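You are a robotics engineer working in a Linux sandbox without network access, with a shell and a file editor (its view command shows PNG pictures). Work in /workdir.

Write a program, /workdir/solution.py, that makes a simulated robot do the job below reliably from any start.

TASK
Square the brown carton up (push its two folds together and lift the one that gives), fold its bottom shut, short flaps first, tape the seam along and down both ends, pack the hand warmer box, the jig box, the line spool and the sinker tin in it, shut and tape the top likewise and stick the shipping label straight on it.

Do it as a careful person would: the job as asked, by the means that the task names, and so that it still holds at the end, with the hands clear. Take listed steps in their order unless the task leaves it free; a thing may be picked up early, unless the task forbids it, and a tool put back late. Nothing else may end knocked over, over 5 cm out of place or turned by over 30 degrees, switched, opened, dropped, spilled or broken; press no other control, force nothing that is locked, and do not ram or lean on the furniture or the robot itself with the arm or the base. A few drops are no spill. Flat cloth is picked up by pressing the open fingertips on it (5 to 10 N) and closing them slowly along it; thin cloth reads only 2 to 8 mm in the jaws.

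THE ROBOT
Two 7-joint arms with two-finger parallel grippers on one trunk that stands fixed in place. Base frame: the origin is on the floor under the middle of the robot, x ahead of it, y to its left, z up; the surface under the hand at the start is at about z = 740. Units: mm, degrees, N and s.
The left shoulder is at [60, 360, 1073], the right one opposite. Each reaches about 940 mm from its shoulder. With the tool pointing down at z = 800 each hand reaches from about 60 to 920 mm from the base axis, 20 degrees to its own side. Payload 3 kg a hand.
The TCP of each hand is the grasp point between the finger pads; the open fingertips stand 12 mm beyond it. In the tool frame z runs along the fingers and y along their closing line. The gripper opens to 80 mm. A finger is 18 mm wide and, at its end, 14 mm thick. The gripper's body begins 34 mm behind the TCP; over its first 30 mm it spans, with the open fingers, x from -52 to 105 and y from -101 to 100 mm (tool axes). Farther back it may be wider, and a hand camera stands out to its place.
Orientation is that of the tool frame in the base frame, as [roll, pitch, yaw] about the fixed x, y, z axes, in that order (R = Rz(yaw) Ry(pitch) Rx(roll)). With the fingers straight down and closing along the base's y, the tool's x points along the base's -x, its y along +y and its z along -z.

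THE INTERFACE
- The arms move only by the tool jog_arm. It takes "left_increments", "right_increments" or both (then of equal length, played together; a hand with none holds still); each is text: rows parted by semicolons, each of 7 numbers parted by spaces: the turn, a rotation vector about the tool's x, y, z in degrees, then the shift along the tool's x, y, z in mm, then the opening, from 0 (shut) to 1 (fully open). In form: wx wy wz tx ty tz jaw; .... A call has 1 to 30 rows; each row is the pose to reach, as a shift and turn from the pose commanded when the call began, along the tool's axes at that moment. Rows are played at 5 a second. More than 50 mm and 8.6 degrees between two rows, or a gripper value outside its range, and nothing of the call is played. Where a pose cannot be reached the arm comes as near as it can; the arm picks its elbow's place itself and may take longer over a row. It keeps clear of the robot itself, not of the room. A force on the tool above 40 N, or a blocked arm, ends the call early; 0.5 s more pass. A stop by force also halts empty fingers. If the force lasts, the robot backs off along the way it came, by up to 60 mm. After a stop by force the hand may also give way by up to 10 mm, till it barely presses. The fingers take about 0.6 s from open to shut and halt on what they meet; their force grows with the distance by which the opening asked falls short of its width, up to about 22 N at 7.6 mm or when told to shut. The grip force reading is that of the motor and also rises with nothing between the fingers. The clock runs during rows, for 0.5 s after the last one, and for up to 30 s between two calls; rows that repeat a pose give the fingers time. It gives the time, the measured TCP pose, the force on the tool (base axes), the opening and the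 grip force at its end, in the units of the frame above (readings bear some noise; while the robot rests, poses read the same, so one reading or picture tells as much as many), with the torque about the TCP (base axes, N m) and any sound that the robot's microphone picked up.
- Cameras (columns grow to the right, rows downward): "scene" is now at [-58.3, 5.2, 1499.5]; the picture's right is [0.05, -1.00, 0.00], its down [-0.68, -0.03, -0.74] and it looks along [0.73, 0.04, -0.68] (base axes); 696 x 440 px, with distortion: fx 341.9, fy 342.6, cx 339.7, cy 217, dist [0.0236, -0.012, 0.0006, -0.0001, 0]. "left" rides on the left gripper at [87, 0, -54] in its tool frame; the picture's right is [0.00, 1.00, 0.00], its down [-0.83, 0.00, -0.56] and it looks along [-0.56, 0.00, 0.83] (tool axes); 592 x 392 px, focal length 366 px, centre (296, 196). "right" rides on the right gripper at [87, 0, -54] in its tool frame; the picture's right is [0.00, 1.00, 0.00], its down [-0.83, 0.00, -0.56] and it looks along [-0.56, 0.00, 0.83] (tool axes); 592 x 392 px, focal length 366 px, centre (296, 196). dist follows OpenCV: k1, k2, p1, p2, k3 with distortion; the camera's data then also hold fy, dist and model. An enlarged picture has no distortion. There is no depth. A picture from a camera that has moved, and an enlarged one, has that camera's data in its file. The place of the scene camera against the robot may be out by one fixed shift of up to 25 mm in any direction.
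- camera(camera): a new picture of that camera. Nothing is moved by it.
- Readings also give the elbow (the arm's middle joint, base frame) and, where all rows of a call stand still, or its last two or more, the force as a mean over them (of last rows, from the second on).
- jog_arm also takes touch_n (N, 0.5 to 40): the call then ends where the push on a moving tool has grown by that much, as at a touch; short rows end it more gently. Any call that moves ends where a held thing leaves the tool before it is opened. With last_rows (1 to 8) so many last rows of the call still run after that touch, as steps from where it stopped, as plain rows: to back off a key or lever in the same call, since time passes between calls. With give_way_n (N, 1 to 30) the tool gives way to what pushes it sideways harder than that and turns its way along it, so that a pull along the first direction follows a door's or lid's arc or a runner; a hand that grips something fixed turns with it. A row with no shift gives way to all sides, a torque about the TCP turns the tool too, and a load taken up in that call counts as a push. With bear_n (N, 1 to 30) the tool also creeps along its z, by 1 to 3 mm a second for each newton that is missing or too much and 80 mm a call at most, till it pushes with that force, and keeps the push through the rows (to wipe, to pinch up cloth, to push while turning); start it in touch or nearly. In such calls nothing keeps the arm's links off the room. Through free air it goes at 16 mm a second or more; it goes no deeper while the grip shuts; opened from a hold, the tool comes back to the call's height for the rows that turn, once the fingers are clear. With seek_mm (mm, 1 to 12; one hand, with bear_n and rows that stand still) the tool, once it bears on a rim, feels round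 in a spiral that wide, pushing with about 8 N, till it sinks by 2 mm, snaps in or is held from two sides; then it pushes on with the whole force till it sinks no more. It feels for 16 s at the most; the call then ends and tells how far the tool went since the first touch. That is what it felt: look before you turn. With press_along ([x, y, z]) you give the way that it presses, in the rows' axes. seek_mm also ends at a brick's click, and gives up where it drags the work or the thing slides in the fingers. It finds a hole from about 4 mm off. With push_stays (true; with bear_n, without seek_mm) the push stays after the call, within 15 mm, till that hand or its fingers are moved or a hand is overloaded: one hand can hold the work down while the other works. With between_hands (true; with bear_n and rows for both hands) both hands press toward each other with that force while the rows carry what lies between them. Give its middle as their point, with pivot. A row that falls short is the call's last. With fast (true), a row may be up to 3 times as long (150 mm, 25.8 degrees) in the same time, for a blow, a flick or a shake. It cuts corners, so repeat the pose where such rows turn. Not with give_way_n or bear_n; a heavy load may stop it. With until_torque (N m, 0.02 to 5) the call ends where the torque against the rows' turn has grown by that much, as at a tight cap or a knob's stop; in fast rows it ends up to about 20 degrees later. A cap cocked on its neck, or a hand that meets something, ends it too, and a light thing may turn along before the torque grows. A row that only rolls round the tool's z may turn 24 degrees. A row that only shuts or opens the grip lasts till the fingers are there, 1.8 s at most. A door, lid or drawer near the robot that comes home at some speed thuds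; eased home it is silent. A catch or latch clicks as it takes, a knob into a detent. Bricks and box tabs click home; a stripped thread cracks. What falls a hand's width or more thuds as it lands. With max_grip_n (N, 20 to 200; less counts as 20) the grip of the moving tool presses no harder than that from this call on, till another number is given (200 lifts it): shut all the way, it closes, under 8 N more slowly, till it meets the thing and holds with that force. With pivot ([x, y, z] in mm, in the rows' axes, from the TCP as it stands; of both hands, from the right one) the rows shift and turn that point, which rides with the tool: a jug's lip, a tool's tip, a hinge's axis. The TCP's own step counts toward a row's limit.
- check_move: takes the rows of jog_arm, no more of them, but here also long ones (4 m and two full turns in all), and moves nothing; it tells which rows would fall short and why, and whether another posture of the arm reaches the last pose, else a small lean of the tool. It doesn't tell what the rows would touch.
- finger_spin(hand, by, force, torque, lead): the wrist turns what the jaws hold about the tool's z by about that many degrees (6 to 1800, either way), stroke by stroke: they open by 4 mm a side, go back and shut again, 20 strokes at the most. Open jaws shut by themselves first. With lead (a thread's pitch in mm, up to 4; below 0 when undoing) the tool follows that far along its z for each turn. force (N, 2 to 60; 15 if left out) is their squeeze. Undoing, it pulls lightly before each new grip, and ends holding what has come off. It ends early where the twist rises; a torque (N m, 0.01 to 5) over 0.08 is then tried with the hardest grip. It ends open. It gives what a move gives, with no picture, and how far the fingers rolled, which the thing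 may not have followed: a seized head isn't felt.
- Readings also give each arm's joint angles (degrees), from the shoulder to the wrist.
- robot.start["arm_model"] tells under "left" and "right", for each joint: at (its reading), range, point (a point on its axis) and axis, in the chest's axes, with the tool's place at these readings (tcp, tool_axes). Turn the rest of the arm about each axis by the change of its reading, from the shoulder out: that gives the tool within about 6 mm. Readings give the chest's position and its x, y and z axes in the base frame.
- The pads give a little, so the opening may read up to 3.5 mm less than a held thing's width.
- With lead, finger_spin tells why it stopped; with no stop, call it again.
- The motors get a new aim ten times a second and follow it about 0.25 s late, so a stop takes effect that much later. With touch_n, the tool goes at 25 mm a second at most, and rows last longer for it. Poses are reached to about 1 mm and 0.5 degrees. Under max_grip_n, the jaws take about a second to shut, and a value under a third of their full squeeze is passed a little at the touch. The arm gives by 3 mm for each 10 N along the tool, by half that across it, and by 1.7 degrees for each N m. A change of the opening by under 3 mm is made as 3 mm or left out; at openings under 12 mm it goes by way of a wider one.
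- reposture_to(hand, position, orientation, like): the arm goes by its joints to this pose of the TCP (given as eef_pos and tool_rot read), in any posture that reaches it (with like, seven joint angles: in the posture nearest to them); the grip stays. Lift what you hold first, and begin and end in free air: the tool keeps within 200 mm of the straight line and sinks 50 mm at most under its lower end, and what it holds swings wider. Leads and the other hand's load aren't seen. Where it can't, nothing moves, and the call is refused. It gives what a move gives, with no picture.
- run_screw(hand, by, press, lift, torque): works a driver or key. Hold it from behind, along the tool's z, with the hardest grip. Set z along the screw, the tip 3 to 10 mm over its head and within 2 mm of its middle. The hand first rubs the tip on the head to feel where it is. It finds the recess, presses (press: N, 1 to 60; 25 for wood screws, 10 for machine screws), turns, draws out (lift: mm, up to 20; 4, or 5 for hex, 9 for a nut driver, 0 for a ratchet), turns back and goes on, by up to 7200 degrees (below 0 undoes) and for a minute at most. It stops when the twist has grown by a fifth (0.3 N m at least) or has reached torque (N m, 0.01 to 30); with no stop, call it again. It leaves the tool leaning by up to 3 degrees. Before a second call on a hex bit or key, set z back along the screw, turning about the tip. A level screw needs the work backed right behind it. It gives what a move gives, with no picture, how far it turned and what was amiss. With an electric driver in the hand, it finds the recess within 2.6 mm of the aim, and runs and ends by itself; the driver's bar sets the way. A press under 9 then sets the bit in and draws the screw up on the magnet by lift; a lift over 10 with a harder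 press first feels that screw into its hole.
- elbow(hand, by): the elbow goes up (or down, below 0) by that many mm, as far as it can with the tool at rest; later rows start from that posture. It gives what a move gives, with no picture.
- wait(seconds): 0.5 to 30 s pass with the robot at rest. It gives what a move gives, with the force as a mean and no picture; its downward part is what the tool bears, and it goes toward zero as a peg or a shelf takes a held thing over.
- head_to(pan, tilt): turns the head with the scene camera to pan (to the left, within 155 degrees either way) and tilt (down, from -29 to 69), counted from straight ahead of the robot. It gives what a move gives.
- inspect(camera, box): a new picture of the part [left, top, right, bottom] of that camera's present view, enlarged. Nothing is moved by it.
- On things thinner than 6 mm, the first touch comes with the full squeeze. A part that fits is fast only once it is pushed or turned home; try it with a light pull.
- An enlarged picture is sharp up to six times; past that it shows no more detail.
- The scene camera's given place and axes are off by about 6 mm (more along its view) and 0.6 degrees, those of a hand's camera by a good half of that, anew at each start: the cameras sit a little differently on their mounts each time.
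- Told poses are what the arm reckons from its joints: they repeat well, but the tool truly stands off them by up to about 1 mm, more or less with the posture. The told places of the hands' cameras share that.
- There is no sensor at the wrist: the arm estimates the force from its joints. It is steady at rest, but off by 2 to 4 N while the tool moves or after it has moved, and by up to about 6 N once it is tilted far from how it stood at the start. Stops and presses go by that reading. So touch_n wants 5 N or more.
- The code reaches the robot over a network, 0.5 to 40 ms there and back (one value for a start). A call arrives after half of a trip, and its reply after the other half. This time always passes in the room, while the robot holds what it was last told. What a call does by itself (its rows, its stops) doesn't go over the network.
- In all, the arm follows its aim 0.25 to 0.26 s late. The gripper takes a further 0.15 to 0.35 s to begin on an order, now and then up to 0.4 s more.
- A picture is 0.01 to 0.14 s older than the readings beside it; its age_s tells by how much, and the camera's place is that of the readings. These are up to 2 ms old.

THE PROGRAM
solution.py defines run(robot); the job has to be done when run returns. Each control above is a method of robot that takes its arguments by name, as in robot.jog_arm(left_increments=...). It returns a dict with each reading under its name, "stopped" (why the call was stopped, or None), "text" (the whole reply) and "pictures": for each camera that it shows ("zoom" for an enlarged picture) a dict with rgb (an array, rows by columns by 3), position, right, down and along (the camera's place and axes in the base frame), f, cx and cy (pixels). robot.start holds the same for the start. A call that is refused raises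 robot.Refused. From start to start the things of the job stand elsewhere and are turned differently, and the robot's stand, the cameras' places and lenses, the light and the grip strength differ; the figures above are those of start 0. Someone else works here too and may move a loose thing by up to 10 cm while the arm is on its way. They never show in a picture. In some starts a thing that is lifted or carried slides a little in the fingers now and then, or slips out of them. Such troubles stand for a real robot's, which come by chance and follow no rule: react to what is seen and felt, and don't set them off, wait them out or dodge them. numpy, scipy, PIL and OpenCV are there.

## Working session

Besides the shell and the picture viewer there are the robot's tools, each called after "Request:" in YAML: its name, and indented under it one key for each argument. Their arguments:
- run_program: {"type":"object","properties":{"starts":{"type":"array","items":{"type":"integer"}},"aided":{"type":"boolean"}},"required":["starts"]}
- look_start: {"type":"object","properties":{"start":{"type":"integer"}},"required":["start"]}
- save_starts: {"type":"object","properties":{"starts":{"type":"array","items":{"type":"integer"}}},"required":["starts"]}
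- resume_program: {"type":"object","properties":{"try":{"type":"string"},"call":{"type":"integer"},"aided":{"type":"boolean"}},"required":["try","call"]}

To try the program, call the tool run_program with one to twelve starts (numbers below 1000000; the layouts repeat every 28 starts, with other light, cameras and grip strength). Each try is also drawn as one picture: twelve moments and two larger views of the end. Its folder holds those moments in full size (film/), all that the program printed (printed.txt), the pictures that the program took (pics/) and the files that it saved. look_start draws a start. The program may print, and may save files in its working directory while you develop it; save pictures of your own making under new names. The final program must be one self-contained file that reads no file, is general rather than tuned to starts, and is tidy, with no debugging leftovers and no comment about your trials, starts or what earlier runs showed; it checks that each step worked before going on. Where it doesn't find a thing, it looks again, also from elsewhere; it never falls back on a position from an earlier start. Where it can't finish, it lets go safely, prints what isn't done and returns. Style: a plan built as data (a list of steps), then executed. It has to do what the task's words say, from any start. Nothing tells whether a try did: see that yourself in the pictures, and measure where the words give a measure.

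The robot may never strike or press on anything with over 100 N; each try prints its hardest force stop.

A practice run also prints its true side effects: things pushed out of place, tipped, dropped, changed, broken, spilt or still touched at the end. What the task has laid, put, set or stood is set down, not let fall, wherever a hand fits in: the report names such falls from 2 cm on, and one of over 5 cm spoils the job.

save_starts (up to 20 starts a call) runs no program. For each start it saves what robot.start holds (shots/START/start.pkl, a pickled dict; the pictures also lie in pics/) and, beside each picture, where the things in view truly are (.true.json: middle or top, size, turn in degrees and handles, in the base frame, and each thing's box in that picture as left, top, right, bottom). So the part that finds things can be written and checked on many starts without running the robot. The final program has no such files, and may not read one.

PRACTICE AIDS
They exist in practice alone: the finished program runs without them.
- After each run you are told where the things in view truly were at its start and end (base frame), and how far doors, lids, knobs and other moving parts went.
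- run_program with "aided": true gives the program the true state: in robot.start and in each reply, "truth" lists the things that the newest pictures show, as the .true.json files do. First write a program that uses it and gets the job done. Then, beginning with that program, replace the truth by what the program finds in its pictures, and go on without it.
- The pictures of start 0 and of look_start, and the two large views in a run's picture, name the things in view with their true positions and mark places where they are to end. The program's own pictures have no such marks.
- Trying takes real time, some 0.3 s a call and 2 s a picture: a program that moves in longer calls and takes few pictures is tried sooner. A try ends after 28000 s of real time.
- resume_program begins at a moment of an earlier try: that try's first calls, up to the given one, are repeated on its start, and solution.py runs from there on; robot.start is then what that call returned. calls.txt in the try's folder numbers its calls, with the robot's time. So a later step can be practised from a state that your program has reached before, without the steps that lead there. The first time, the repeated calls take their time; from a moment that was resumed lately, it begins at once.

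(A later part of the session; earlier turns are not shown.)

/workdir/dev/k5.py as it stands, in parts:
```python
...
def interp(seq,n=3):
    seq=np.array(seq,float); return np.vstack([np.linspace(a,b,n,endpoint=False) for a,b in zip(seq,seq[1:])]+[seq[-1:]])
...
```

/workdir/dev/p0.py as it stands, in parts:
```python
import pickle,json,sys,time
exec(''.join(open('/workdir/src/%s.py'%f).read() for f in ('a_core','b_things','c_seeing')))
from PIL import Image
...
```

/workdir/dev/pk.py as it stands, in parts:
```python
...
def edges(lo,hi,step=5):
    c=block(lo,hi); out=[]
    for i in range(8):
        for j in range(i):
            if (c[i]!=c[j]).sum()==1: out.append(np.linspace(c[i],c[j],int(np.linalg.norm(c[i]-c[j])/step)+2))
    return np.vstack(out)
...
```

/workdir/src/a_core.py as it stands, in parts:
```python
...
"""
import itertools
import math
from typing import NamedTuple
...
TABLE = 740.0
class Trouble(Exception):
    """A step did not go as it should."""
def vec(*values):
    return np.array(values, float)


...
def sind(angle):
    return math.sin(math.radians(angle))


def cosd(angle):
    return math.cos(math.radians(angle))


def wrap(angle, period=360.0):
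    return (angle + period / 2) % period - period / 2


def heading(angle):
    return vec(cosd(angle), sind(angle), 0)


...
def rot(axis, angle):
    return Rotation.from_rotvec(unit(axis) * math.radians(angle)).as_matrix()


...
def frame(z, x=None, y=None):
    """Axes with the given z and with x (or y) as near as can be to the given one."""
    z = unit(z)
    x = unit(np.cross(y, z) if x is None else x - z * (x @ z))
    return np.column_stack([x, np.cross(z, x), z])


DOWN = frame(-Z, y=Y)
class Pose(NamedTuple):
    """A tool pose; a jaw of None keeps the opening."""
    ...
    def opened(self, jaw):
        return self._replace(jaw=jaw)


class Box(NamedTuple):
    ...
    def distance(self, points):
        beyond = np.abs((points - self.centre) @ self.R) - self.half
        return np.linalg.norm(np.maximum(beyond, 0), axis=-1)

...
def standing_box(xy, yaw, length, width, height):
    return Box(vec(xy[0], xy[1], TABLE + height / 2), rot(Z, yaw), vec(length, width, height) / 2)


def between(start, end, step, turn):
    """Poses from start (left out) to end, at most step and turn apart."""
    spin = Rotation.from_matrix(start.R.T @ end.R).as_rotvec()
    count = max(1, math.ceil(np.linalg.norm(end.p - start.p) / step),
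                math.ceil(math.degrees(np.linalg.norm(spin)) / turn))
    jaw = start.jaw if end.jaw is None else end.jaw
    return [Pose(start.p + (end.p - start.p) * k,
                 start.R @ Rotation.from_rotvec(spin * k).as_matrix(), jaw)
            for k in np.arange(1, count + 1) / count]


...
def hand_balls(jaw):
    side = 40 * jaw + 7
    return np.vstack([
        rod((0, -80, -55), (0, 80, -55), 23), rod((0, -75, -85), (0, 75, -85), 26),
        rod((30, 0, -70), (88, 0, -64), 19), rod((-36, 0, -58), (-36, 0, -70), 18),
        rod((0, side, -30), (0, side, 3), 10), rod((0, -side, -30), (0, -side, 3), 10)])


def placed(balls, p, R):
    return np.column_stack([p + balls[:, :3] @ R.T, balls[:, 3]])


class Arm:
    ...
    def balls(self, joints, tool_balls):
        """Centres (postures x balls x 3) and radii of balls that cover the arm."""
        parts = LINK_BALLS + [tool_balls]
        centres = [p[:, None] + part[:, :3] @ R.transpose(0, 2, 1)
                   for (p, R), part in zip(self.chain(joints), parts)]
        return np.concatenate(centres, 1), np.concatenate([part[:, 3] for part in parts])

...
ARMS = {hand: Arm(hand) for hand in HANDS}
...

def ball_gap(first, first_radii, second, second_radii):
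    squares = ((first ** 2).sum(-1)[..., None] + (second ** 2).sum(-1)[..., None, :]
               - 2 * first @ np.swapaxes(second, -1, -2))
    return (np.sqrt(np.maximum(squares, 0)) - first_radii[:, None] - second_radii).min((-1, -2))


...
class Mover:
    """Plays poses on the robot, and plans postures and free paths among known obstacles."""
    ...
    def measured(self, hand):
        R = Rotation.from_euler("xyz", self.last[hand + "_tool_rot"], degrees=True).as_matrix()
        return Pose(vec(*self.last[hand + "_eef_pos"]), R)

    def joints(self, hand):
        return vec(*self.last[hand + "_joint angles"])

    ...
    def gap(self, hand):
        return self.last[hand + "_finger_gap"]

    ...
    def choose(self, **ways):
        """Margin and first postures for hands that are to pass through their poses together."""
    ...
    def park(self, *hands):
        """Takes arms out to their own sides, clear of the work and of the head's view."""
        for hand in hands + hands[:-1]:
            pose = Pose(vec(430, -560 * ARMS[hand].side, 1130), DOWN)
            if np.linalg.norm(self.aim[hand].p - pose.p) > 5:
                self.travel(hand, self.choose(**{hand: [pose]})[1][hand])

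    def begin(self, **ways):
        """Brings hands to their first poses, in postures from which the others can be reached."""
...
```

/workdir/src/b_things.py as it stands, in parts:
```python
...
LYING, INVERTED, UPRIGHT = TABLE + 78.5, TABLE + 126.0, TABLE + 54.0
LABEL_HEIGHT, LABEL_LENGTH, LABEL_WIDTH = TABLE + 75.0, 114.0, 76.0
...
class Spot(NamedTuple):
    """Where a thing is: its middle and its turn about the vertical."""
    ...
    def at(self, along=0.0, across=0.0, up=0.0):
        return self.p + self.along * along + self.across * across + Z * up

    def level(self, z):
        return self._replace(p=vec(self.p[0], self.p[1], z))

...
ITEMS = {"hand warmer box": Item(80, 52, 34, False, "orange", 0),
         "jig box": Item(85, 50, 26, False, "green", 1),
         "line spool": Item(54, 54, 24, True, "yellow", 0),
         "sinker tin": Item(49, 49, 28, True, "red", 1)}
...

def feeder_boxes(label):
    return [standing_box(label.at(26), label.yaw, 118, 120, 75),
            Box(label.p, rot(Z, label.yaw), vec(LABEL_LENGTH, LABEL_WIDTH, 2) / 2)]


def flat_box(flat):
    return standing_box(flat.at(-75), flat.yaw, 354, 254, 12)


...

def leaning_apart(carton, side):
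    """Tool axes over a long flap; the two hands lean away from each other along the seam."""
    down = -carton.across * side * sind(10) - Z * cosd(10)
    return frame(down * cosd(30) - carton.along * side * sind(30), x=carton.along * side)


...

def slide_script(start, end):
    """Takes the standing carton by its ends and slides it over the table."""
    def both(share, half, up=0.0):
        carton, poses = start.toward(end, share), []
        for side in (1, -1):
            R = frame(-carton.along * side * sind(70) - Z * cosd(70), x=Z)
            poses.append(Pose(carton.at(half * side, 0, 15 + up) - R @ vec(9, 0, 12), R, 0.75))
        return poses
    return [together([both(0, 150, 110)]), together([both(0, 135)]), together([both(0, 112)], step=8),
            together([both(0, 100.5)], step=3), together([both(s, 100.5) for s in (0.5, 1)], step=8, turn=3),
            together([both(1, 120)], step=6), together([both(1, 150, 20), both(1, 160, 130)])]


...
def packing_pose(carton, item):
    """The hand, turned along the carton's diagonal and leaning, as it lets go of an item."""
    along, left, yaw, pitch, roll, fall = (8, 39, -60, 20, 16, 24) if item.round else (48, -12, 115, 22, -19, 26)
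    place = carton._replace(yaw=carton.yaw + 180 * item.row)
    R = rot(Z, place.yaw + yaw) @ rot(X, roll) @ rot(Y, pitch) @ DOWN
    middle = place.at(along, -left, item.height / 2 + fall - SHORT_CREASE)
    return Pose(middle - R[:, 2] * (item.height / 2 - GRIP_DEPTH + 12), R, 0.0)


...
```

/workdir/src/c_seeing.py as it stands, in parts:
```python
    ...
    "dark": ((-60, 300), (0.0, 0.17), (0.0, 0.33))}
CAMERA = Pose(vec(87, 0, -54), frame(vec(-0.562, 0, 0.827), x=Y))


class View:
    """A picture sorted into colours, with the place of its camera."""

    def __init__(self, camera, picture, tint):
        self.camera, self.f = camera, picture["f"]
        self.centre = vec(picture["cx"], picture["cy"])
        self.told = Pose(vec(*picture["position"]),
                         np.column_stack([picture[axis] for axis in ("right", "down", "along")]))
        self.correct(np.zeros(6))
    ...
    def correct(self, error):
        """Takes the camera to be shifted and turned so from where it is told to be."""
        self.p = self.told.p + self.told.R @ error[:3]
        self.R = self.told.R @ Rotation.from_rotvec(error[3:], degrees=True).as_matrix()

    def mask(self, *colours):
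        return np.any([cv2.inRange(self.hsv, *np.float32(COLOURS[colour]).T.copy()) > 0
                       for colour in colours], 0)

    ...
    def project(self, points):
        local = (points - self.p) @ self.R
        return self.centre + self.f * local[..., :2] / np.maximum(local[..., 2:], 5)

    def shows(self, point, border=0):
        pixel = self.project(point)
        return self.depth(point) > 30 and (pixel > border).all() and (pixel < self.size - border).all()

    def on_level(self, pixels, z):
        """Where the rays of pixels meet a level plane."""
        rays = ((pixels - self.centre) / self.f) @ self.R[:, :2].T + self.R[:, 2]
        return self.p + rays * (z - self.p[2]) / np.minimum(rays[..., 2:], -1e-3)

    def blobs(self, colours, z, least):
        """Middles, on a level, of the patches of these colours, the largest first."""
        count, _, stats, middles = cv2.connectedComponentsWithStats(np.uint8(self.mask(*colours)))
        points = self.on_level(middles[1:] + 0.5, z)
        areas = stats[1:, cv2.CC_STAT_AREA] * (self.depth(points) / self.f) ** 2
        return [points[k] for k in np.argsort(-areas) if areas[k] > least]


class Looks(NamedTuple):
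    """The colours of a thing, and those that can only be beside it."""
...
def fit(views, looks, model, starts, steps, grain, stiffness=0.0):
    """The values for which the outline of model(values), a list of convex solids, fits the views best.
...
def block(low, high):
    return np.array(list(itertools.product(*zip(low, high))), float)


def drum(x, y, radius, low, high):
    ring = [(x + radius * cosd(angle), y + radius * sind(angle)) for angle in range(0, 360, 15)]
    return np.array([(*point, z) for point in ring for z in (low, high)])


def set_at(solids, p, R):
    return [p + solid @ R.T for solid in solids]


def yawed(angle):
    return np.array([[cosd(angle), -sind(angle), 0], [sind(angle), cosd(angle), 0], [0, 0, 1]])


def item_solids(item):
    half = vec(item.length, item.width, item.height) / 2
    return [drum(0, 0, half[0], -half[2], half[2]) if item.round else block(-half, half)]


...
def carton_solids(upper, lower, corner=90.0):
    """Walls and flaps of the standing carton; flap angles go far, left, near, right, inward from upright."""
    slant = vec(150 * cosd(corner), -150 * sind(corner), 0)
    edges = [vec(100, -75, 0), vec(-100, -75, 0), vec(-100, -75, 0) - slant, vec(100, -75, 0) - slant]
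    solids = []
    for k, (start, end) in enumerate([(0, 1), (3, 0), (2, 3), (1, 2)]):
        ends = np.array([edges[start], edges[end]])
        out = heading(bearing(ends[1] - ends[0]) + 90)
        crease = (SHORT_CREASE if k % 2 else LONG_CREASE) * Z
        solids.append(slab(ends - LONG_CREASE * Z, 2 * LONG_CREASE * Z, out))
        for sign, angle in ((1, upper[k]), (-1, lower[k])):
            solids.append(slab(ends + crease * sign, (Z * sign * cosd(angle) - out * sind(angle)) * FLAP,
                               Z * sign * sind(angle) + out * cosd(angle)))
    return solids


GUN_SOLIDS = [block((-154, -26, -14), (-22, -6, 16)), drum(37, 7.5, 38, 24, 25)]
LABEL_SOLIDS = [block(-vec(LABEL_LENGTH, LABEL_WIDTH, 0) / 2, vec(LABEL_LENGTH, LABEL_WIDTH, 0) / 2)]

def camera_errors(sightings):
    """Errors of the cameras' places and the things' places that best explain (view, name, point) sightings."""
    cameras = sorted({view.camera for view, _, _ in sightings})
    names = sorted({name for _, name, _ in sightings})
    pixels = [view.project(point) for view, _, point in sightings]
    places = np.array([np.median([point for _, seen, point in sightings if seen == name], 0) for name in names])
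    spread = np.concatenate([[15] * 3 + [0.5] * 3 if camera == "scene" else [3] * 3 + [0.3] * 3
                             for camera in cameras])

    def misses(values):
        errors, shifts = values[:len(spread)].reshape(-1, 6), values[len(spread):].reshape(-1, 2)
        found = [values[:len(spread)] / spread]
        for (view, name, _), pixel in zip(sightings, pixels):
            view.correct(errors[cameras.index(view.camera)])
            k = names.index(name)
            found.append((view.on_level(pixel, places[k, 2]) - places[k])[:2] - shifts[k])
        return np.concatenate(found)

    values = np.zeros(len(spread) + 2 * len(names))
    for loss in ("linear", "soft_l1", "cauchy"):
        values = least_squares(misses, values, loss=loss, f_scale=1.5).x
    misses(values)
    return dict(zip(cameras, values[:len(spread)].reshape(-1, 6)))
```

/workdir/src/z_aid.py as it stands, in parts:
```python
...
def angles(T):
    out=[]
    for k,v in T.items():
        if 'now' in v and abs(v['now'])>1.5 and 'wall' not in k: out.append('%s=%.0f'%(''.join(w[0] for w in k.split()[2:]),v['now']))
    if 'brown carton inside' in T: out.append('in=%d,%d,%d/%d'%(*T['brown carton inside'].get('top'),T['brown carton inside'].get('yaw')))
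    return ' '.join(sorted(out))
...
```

```bash
cd /workdir && python - <<'E'
def edit(path,*pairs):
    s=open(path).read()
    for a,b in pairs:
        assert s.count(a)==1,(s.count(a),a)
        s=s.replace(a,b)
    open(path,'w').write(s)
open('dev/ed.py','w').write('''def edit(path,*pairs):
    path='/workdir/src/'+path+'.py'; s=open(path).read()
    for a,b in pairs:
        assert s.count(a)==1,(s.count(a),a)
        s=s.replace(a,b)
    open(path,'w').write(s)
def cut(path,start,end,new=''):
    path='/workdir/src/'+path+'.py'; s=open(path).read()
    assert s.count(start)==1,(s.count(start),start)
    i=s.index(start); j=s.index(end,i+1) if end else len(s)
    open(path,'w').write(s[:i]+new+s[j:])
''')
exec(open('dev/ed.py').read())
edit('a_core',
('''def between(start, end, step, turn):''','''CAMERA = Pose(vec(87, 0, -54), frame(vec(-0.562, 0, 0.827), x=Y))


def look_pose(target, yaw, distance=400.0, slant=15.0):
    """The hand's pose from which its camera looks at a point."""
    axes = frame(heading(yaw) * sind(slant) - Z * cosd(slant), x=heading(yaw + 90))
    R = axes @ CAMERA.R.T
    return Pose(target - axes[:, 2] * distance - R @ CAMERA.p, R)


def between(start, end, step, turn):'''),
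('''clear of the work and of the head's view."""''','''clear of the head's view, their cameras on the work."""'''),
('Pose(vec(430, -560 * ARMS[hand].side, 1130), DOWN)','look_pose(vec(620, -40, 820), 70 * ARMS[hand].side, 680, 54)'),
('''def ball_gap(''','''def gap_to(balls, boxes):
    return min(((box.distance(balls[:, :3]) - balls[:, 3]).min() for box in boxes), default=math.inf)


def ball_gap('''),
)
open('src/a_core.py','a').write('''

def sweep(script):
    """The balls that the hands pass through in a script."""
    return np.vstack([placed(hand_balls(pose.jaw), pose.p, pose.R)
                      for line in script for hand in HANDS for pose in line.get(hand, ())])


def footprint(box):
    """Low balls that cover the ground under a box."""
    spans = [np.linspace(-half, half, int(half / 12) + 2) for half in box.half[:2] - 10]
    points = box.centre + np.array(list(itertools.product(*spans, [0]))) @ box.R.T
    return np.column_stack([points[:, :2], np.tile((TABLE + 15, 14), (len(points), 1))])
''')
cut('b_things','def feeder_boxes','def flat_box','''def feeder_boxes(feeder):
    return [standing_box(feeder.p, feeder.yaw, 118, 120, 75)]


def label_boxes(label):
    return [Box(label.p, rot(Z, label.yaw), vec(LABEL_LENGTH, LABEL_WIDTH, 2) / 2)]


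def item_boxes(item, spot):
    if item.round:
        return [standing_box(spot.p, yaw, item.length * 0.92, item.width * 0.4, item.height)
                for yaw in (0, 45, 90, 135)]
    return [standing_box(spot.p, spot.yaw, item.length, item.width, item.height)]


''')
edit('b_things',
('''def leaning_apart(carton, side):''','''def leaning_apart(carton, side, lean=30.0):'''),
('frame(down * cosd(30) - carton.along * side * sind(30), x=carton.along * side)','frame(down * cosd(lean) - carton.along * side * sind(lean), x=carton.along * side)'),
('''leaning_apart(carton, side)
                apart = np.interp(angle, [0, 40], [16, 0])''','''leaning_apart(carton, side, 37)
                apart = np.interp(angle, [0, 15, 30], [4, 1, -2])'''),
('''            R = frame(-carton.along * side * sind(70) - Z * cosd(70), x=Z)
            poses.append(Pose(carton.at(half * side, 0, 15 + up) - R @ vec(9, 0, 12), R, 0.75))''',
'''            inward = -carton.along * side
            R = frame(inward * sind(lean) - Z * cosd(lean), x=Z if lean > 60 else -Z)
            corner = vec(9 * np.sign(R[:, 0] @ inward), 0, 12)
            poses.append(Pose(carton.at(half * side, 0, 20 + up) - R @ corner, R, 0.75))'''),
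('def slide_script(start, end):','def slide_script(start, end, lean):'),
('(8, 39, -60, 20, 16, 24) if item.round else (48, -12, 115, 22, -19, 26)','(8, 39, -60, 20, 16, 26) if item.round else (48, -12, 116, 22, -18, 28)'),
)
cut('c_seeing','CAMERA = Pose','class View','\n\n')
edit('c_seeing',
('''    def mask(self, *colours):''','''    def hide(self, centres, radii):
        """Blanks out what balls cover."""
        depths = self.depth(centres)
        for pixel, depth, radius in zip(self.project(centres), depths, radii):
            if depth > radius + 15:
                cv2.circle(self.hsv, tuple(np.int32(pixel).tolist()), int(self.f * (radius + 2) / depth),
                           (0, -1, -1), -1)

    def mask(self, *colours):'''),
('''    edges = [vec(100, -75, 0), vec(-100, -75, 0), vec(-100, -75, 0) - slant, vec(100, -75, 0) - slant]''',
'''    edges = [X * along + slant * side / 2 for along, side in ((100, 1), (-100, 1), (-100, -1), (100, -1))]'''),
)
cut('c_seeing','GUN_SOLIDS =','def camera_errors','''def carton_model(z, lower, values):
    """The carton at x, y, yaw, with the angle of its corners and of its four upper flaps."""
    x, y, yaw, corner, *upper = values
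    solids = carton_solids(upper, [lower] * 4, corner)
    if z != LYING:
        return set_at(solids, vec(x, y, z), yawed(yaw))
    middle = vec(x, y, TABLE + 3.5 + 75 * sind(corner)) - heading(yaw) * 75 * cosd(corner)
    return set_at(solids, middle, yawed(yaw) @ vec((1, 0, 0), (0, 0, -1), (0, 1, 0)))


class Kind(NamedTuple):
    """A rigid thing as the cameras see it: its middle's height, and where its colour is thickest."""
    solids: list
    looks: Looks
    z: float
    turns: range = range(1)
    patch: np.ndarray = np.zeros(3)


GUN, FEEDER, LABEL, CARTON = "tape gun", "label feeder", "shipping label", "carton"
CARD = Looks(("card",))
KINDS = {name: Kind(item_solids(item), Looks((item.colour,)), TABLE + item.height / 2,
                    range(1) if item.round else range(0, 180, 30)) for name, item in ITEMS.items()}
KINDS[GUN] = Kind([block((-153, -28.5, -16), (-24, -8, 11)), drum(36, 8.7, 36, 22, 23)],
                  Looks(("blue",), ("table", "amber")), TABLE + 29, range(0, 360, 20), vec(36, 8.7, 23))
KINDS[FEEDER] = Kind([block((-59, -60, -37.5), (59, 60, 37.5))], Looks(("dark",)), TABLE + 37.5, range(0, 90, 20))
KINDS[LABEL] = Kind([block((-LABEL_LENGTH / 2, -LABEL_WIDTH / 2, 0), (LABEL_LENGTH / 2, LABEL_WIDTH / 2, 0))],
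                    Looks(("white",), ("table", "dark")), LABEL_HEIGHT)


def fit_kind(views, kind, spots):
    """The place of a rigid thing, searched from the given ones; None if it doesn't show there."""
    def model(values):
        return set_at(kind.solids, vec(values[0], values[1], kind.z), yawed(values[2]))
    if not spots or not views:
        return None
    found = fit(views, kind.looks, model, [(*spot.p[:2], spot.yaw) for spot in spots], (5, 5, 4), 1.0, (0, 0, 0.2))
    if found.wrong > 0.07 or found.seen < 0.08:
        return None
    return Spot(vec(*found.values[:2], kind.z), found.values[2])


def table_outline(view):
    """The table's top, a little short of its edges."""
    contours, _ = cv2.findContours(np.uint8(view.mask("table")), cv2.RETR_EXTERNAL, cv2.CHAIN_APPROX_SIMPLE)
    pixels = cv2.convexHull(max(contours, key=cv2.contourArea))[:, 0] + 0.5
    points = view.on_level(pixels, TABLE)
    return np.float32(points[:, :2] + (14, 0))


def leaflet_box(view):
    """The leaflet's board: it leans back from the longest edge where white stands on the table."""
    rows, columns = np.nonzero(view.mask("white")[:-4] & view.mask("table")[4:])
    points = view.on_level(np.column_stack([columns, rows + 2.0]), TABLE)
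    best = (0, 0, None)
    for yaw in range(-40, 41):
        ahead = points @ heading(yaw)
        for offset in np.unique(np.round(ahead / 8)) * 8:
            near = np.abs(ahead - offset) < 8
            best = max(best, (near.sum(), yaw, near), key=lambda line: line[0])
    count, yaw, near = best
    if count < 150:
        return []
    low, high = np.percentile(points[near] @ rot(Z, yaw), (4, 96), axis=0)
    R = rot(Z, yaw) @ rot(Y, 17)
    return [Box(rot(Z, yaw) @ (low + high) / 2 + R @ vec(20, 0, 200), R, vec(25, (high - low)[1] / 2 + 25, 200))]


''')
open('src/c_seeing.py','a').write('''

class Eyes:
    """Takes pictures and turns them into views."""

    def __init__(self, mover):
        self.mover, self.robot = mover, mover.robot
        self.errors = {camera: np.zeros(6) for camera in ("scene", *HANDS)}
        self.frames = {camera: View(camera, self.robot.start["pictures"][camera], None) for camera in self.errors}

    def view(self, camera, picture):
        view = View(camera, picture, self.frames[camera].tint)
        view.correct(self.errors[camera])
        for hand in HANDS:
            centres, radii = ARMS[hand].balls(self.mover.joints(hand), hand_balls(self.mover.gap(hand) / 80))
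            view.hide(centres[0], radii)
        return view

    def whole(self, camera):
        self.frames[camera] = self.view(camera, self.robot.camera(camera=camera)["pictures"][camera])
        return self.frames[camera]

    def turn_head(self, pan, tilt):
        self.mover.note(self.robot.head_to(pan=pan, tilt=tilt))
        self.whole("scene")

    def frame_now(self, camera):
        """The camera's whole view as it stands now, without a new picture."""
        view = copy.copy(self.frames[camera])
        if camera in HANDS:
            hand = self.mover.measured(camera)
            view.p, view.R = hand.p + hand.R @ CAMERA.p, hand.R @ CAMERA.R
        return view

    def zoom(self, camera, point, radius):
        """An enlarged view of a ball round a point."""
        view = self.frame_now(camera)
        half = np.clip(radius * view.f / max(view.depth(point), 30), 40, None) * vec(1.3, 1)
        half = np.minimum(half, view.size / 2)
        middle = np.clip(view.project(point), half, view.size - half)
        box = [int(value) for value in (*(middle - half), *(middle + half))]
        return self.view(camera, self.robot.inspect(camera=camera, box=box)["pictures"]["zoom"])

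    def look(self, point, radius, cameras=("scene", *HANDS)):
        """Views of a place from those cameras that face it."""
        return [self.zoom(camera, point, radius) for camera in cameras
                if self.frame_now(camera).shows(point, 10)]
''')
edit('a_core',('import itertools\n','import copy\nimport itertools\n'))
E
cat > src/d_job.py <<'E'


# ---------------------------------------------------------------- knowing where things are

class Form(NamedTuple):
    """How the carton is: its middle's height, its corners' angle and its upper flaps' angles."""
    z: float
    corner: float = 90.0
    long: float = 0.0
    short: float = 0.0


FLAT = Form(LYING, 2.0)
TABLE_MIDDLE = vec(720, -180, TABLE)


class Bench:
    """The things on the table, kept up to date by looking."""

    def __init__(self, robot):
        self.mover = Mover(robot)
        self.eyes = Eyes(self.mover)
        self.table = None
        self.spots = {}
        self.carton, self.form, self.flaps = None, FLAT, np.zeros(4)
        self.expected = FLAT

    def on_table(self, point):
        """How far a point is from the table's edges."""
        return cv2.pointPolygonTest(self.table, (float(point[0]), float(point[1])), True)

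    @staticmethod
    def boxes(name, spot):
        if name in ITEMS:
            return item_boxes(ITEMS[name], spot)
        return {GUN: gun_boxes, FEEDER: feeder_boxes, LABEL: label_boxes}[name](spot)

    def note(self, name, spot):
        self.spots[name] = spot
        self.mover.obstacles[name] = self.boxes(name, spot)

    def forget(self, name):
        self.spots.pop(name, None)
        self.mover.obstacles.pop(name, None)

    def locate(self, name, views):
        """Finds a thing where it was, or else anywhere in the views; False if they don't show it."""
        kind = KINDS[name]
        if name == LABEL:
            feeder = self.spots[FEEDER]
            guesses = [Spot(feeder.p - heading(feeder.yaw + turn) * 26, feeder.yaw + turn)
                       for turn in (0, 90, 180, 270)]
        else:
            patches = [point for view in views
                       for point in view.blobs(kind.looks.own, kind.z + kind.patch[2], 150)[:12]
                       if self.on_table(point) > 0]
            guesses = [Spot(point - yawed(yaw) @ kind.patch, yaw) for point in patches[:6] for yaw in kind.turns]
        spot = fit_kind(views, kind, ([self.spots[name]] if name in self.spots else []) + guesses)
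        if spot:
            self.note(name, spot)
        return bool(spot)

    def outlooks(self):
        """Views of the table from the head, and then from the hands above it."""
        self.mover.park(*HANDS)
        yield [self.eyes.zoom("scene", TABLE_MIDDLE, 480)]
        for y in (200, 0, -250, -550):
            hand = HANDS[y < -100]
            for x in (760, 560):
                self.mover.begin(**{hand: [look_pose(vec(x, y, TABLE), 0, 450, 30)]})
                yield [self.eyes.whole(hand)]

    def find(self, name):
        if not any(self.locate(name, views) for views in self.outlooks()):
            raise Trouble("the %s is nowhere to be seen" % name)

    def glance(self):
        """Notes the things that have been moved since they were last seen."""
        views = [self.eyes.zoom("scene", TABLE_MIDDLE, 480)]
        for name, spot in list(self.spots.items()):
            if self.locate(name, views) and np.linalg.norm(self.spots[name].p - spot.p) < 6:
                self.note(name, spot)

    def fit_carton(self, views, form, spots, firm=0.0):
        flaps = self.flaps if form == self.form else [form.long, form.short] * 2
        loose = form.z != LYING and form.long < 80
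        stiffness = (firm, firm, firm, 5 if form.z == LYING else 200) + (15 if loose else 2000,) * 4
        return fit(views, CARD, lambda values: carton_model(form.z, 90 * (form.z == UPRIGHT), values),
                   [(*spot.p[:2], spot.yaw, form.corner, *flaps) for spot in spots],
                   (5, 5, 2, 2, 5, 5, 5, 5), 1.5, stiffness)

    def note_carton(self, form, values):
        x, y, yaw, corner, *flaps = values
        self.carton = Spot(vec(x, y, form.z), wrap(yaw - 100, 180) + 100)
        self.form, self.flaps = form._replace(corner=corner), vec(*flaps)
        self.expected = self.form
        points = np.concatenate(carton_model(form.z, 90 * (form.z == UPRIGHT), values))
        self.block_carton(points)

    def block_carton(self, points):
        R = yawed(self.carton.yaw)
        low, high = (points @ R).min(0), (points @ R).max(0)
        self.mover.obstacles[CARTON] = [Box(R @ (low + high) / 2, R, (high - low) / 2)]

    def expect(self, form, spot=None):
        """Tells what the next move is to make of the carton."""
        self.expected, self.heading_for = form, (spot or self.carton).level(form.z)

    def arrive(self):
        """Takes it that the move did so, till the next look."""
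        spot, form = self.heading_for, self.expected
        points = carton_model(form.z, 90 * (form.z == UPRIGHT), (*spot.p[:2], spot.yaw, form.corner,
                                                               *[form.long, form.short] * 2))
        before, self.carton = self.carton, spot
        self.block_carton(np.concatenate(points))
        self.carton = before

    def see_carton(self):
        """Measures the carton, with the hands out of the way, as it was or as it was to become."""
        self.mover.park(*HANDS)
        spots = [self.heading_for, self.carton]
        views = self.eyes.look((spots[0].p + spots[1].p) / 2 + Z * 30, 260)
        found, form = max(((self.fit_carton(views, form, spots), form) for form in {self.form, self.expected}),
                          key=lambda pair: pair[0].score)
        if found.wrong > 0.05 or found.seen < 0.5:
            raise Trouble("the carton isn't as it should be")
        self.note_carton(form, found.values)
        self.heading_for = self.carton
        return views

    def carton_unmoved(self):
        views = self.eyes.look(self.carton.p + Z * 30, 260)
        x, y, yaw, *_ = self.fit_carton(views, self.form, [self.carton], 30).values
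        return math.dist((x, y), self.carton.p[:2]) < 9 and abs(yaw - self.carton.yaw) < 4

    def find_flat_carton(self, views):
        guesses = [Spot(point + heading(yaw) * 75, yaw) for point in views[0].blobs(CARD.own, TABLE, 20000)
                   if self.on_table(point) > 50 for yaw in (70, 90, 110)]
        found = guesses and self.fit_carton(views, FLAT, guesses)
        if found and found.wrong < 0.05 and found.seen > 0.6:
            self.note_carton(FLAT, found.values)
            self.heading_for = self.carton
        return self.carton is not None

    def survey(self):
        """Finds everything, and learns how the cameras truly sit from seeing it from several sides."""
        mover, eyes = self.mover, self.eyes
        mover.obstacles["unseen"] = [standing_box(TABLE_MIDDLE, 0, 700, 1400, 90),
                                     standing_box(TABLE_MIDDLE + X * 360, 0, 300, 1400, 380)]
        mover.park(*HANDS)
        eyes.turn_head(-6, 44)
        views = [eyes.zoom("scene", TABLE_MIDDLE, 480)]
        self.table = table_outline(views[0])
        for name in KINDS:
            if not self.locate(name, views):
                self.find(name)
        if not (self.find_flat_carton(views) or any(map(self.find_flat_carton, self.outlooks()))):
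            raise Trouble("the carton is nowhere to be seen")
        mover.obstacles["leaflet"] = leaflet_box(views[0])
        del mover.obstacles["unseen"]
        items = np.mean([self.spots[name].p for name in ITEMS], 0)
        flat, gun = self.carton.at(-75).copy(), self.spots[GUN].p
        flat[2] = TABLE
        views += [eyes.zoom("scene", point, 220) for point in (items, flat, gun)]
        for hand, target, yaws in (("left", 0.7 * items + 0.3 * flat, (60, -80)),
                                   ("right", 0.8 * flat + 0.2 * items, (80, -60)), ("right", gun, (0,))):
            for yaw in yaws:
                poses = [look_pose(target, yaw * share) for share in (1, 0.7, 0.4, 0)]
                pose = next((pose for pose in poses if mover.choose(**{hand: [pose]})[0] > 10), poses[-1])
                mover.begin(**{hand: [pose.opened(1.0)]})
                views.append(eyes.whole(hand))
            if hand == "left":
                mover.park(hand)
        eyes.errors.update(camera_errors([(view, *seen) for view in views for seen in self.sightings(view)]))
        for view in views:
            view.correct(eyes.errors[view.camera])
        self.table = table_outline(views[0])
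        mover.obstacles["leaflet"] = leaflet_box(views[0])
        for name, spot in list(self.spots.items()):
            self.locate(name, [view for view in views if view.shows(spot.p, 30)])
        self.note_carton(FLAT, self.fit_carton(views, FLAT, [self.carton]).values)

    def sightings(self, view):
        """Names and seeming places of the things that a view shows well."""
        for name, spot in self.spots.items():
            corners = np.vstack([box.corners() for box in self.boxes(name, spot)])
            if name != FEEDER and all(view.shows(corner) for corner in corners):
                seen = fit_kind([view], KINDS[name], [spot])
                if seen:
                    yield name, seen.p
        if np.mean([view.shows(corner) for corner in flat_box(self.carton).corners()]) > 0.7:
            found = self.fit_carton([view], FLAT, [self.carton])
            if found.wrong < 0.05:
                yield CARTON, vec(*found.values[:2], TABLE + 5)
E
echo
```

```text
(no output)
```

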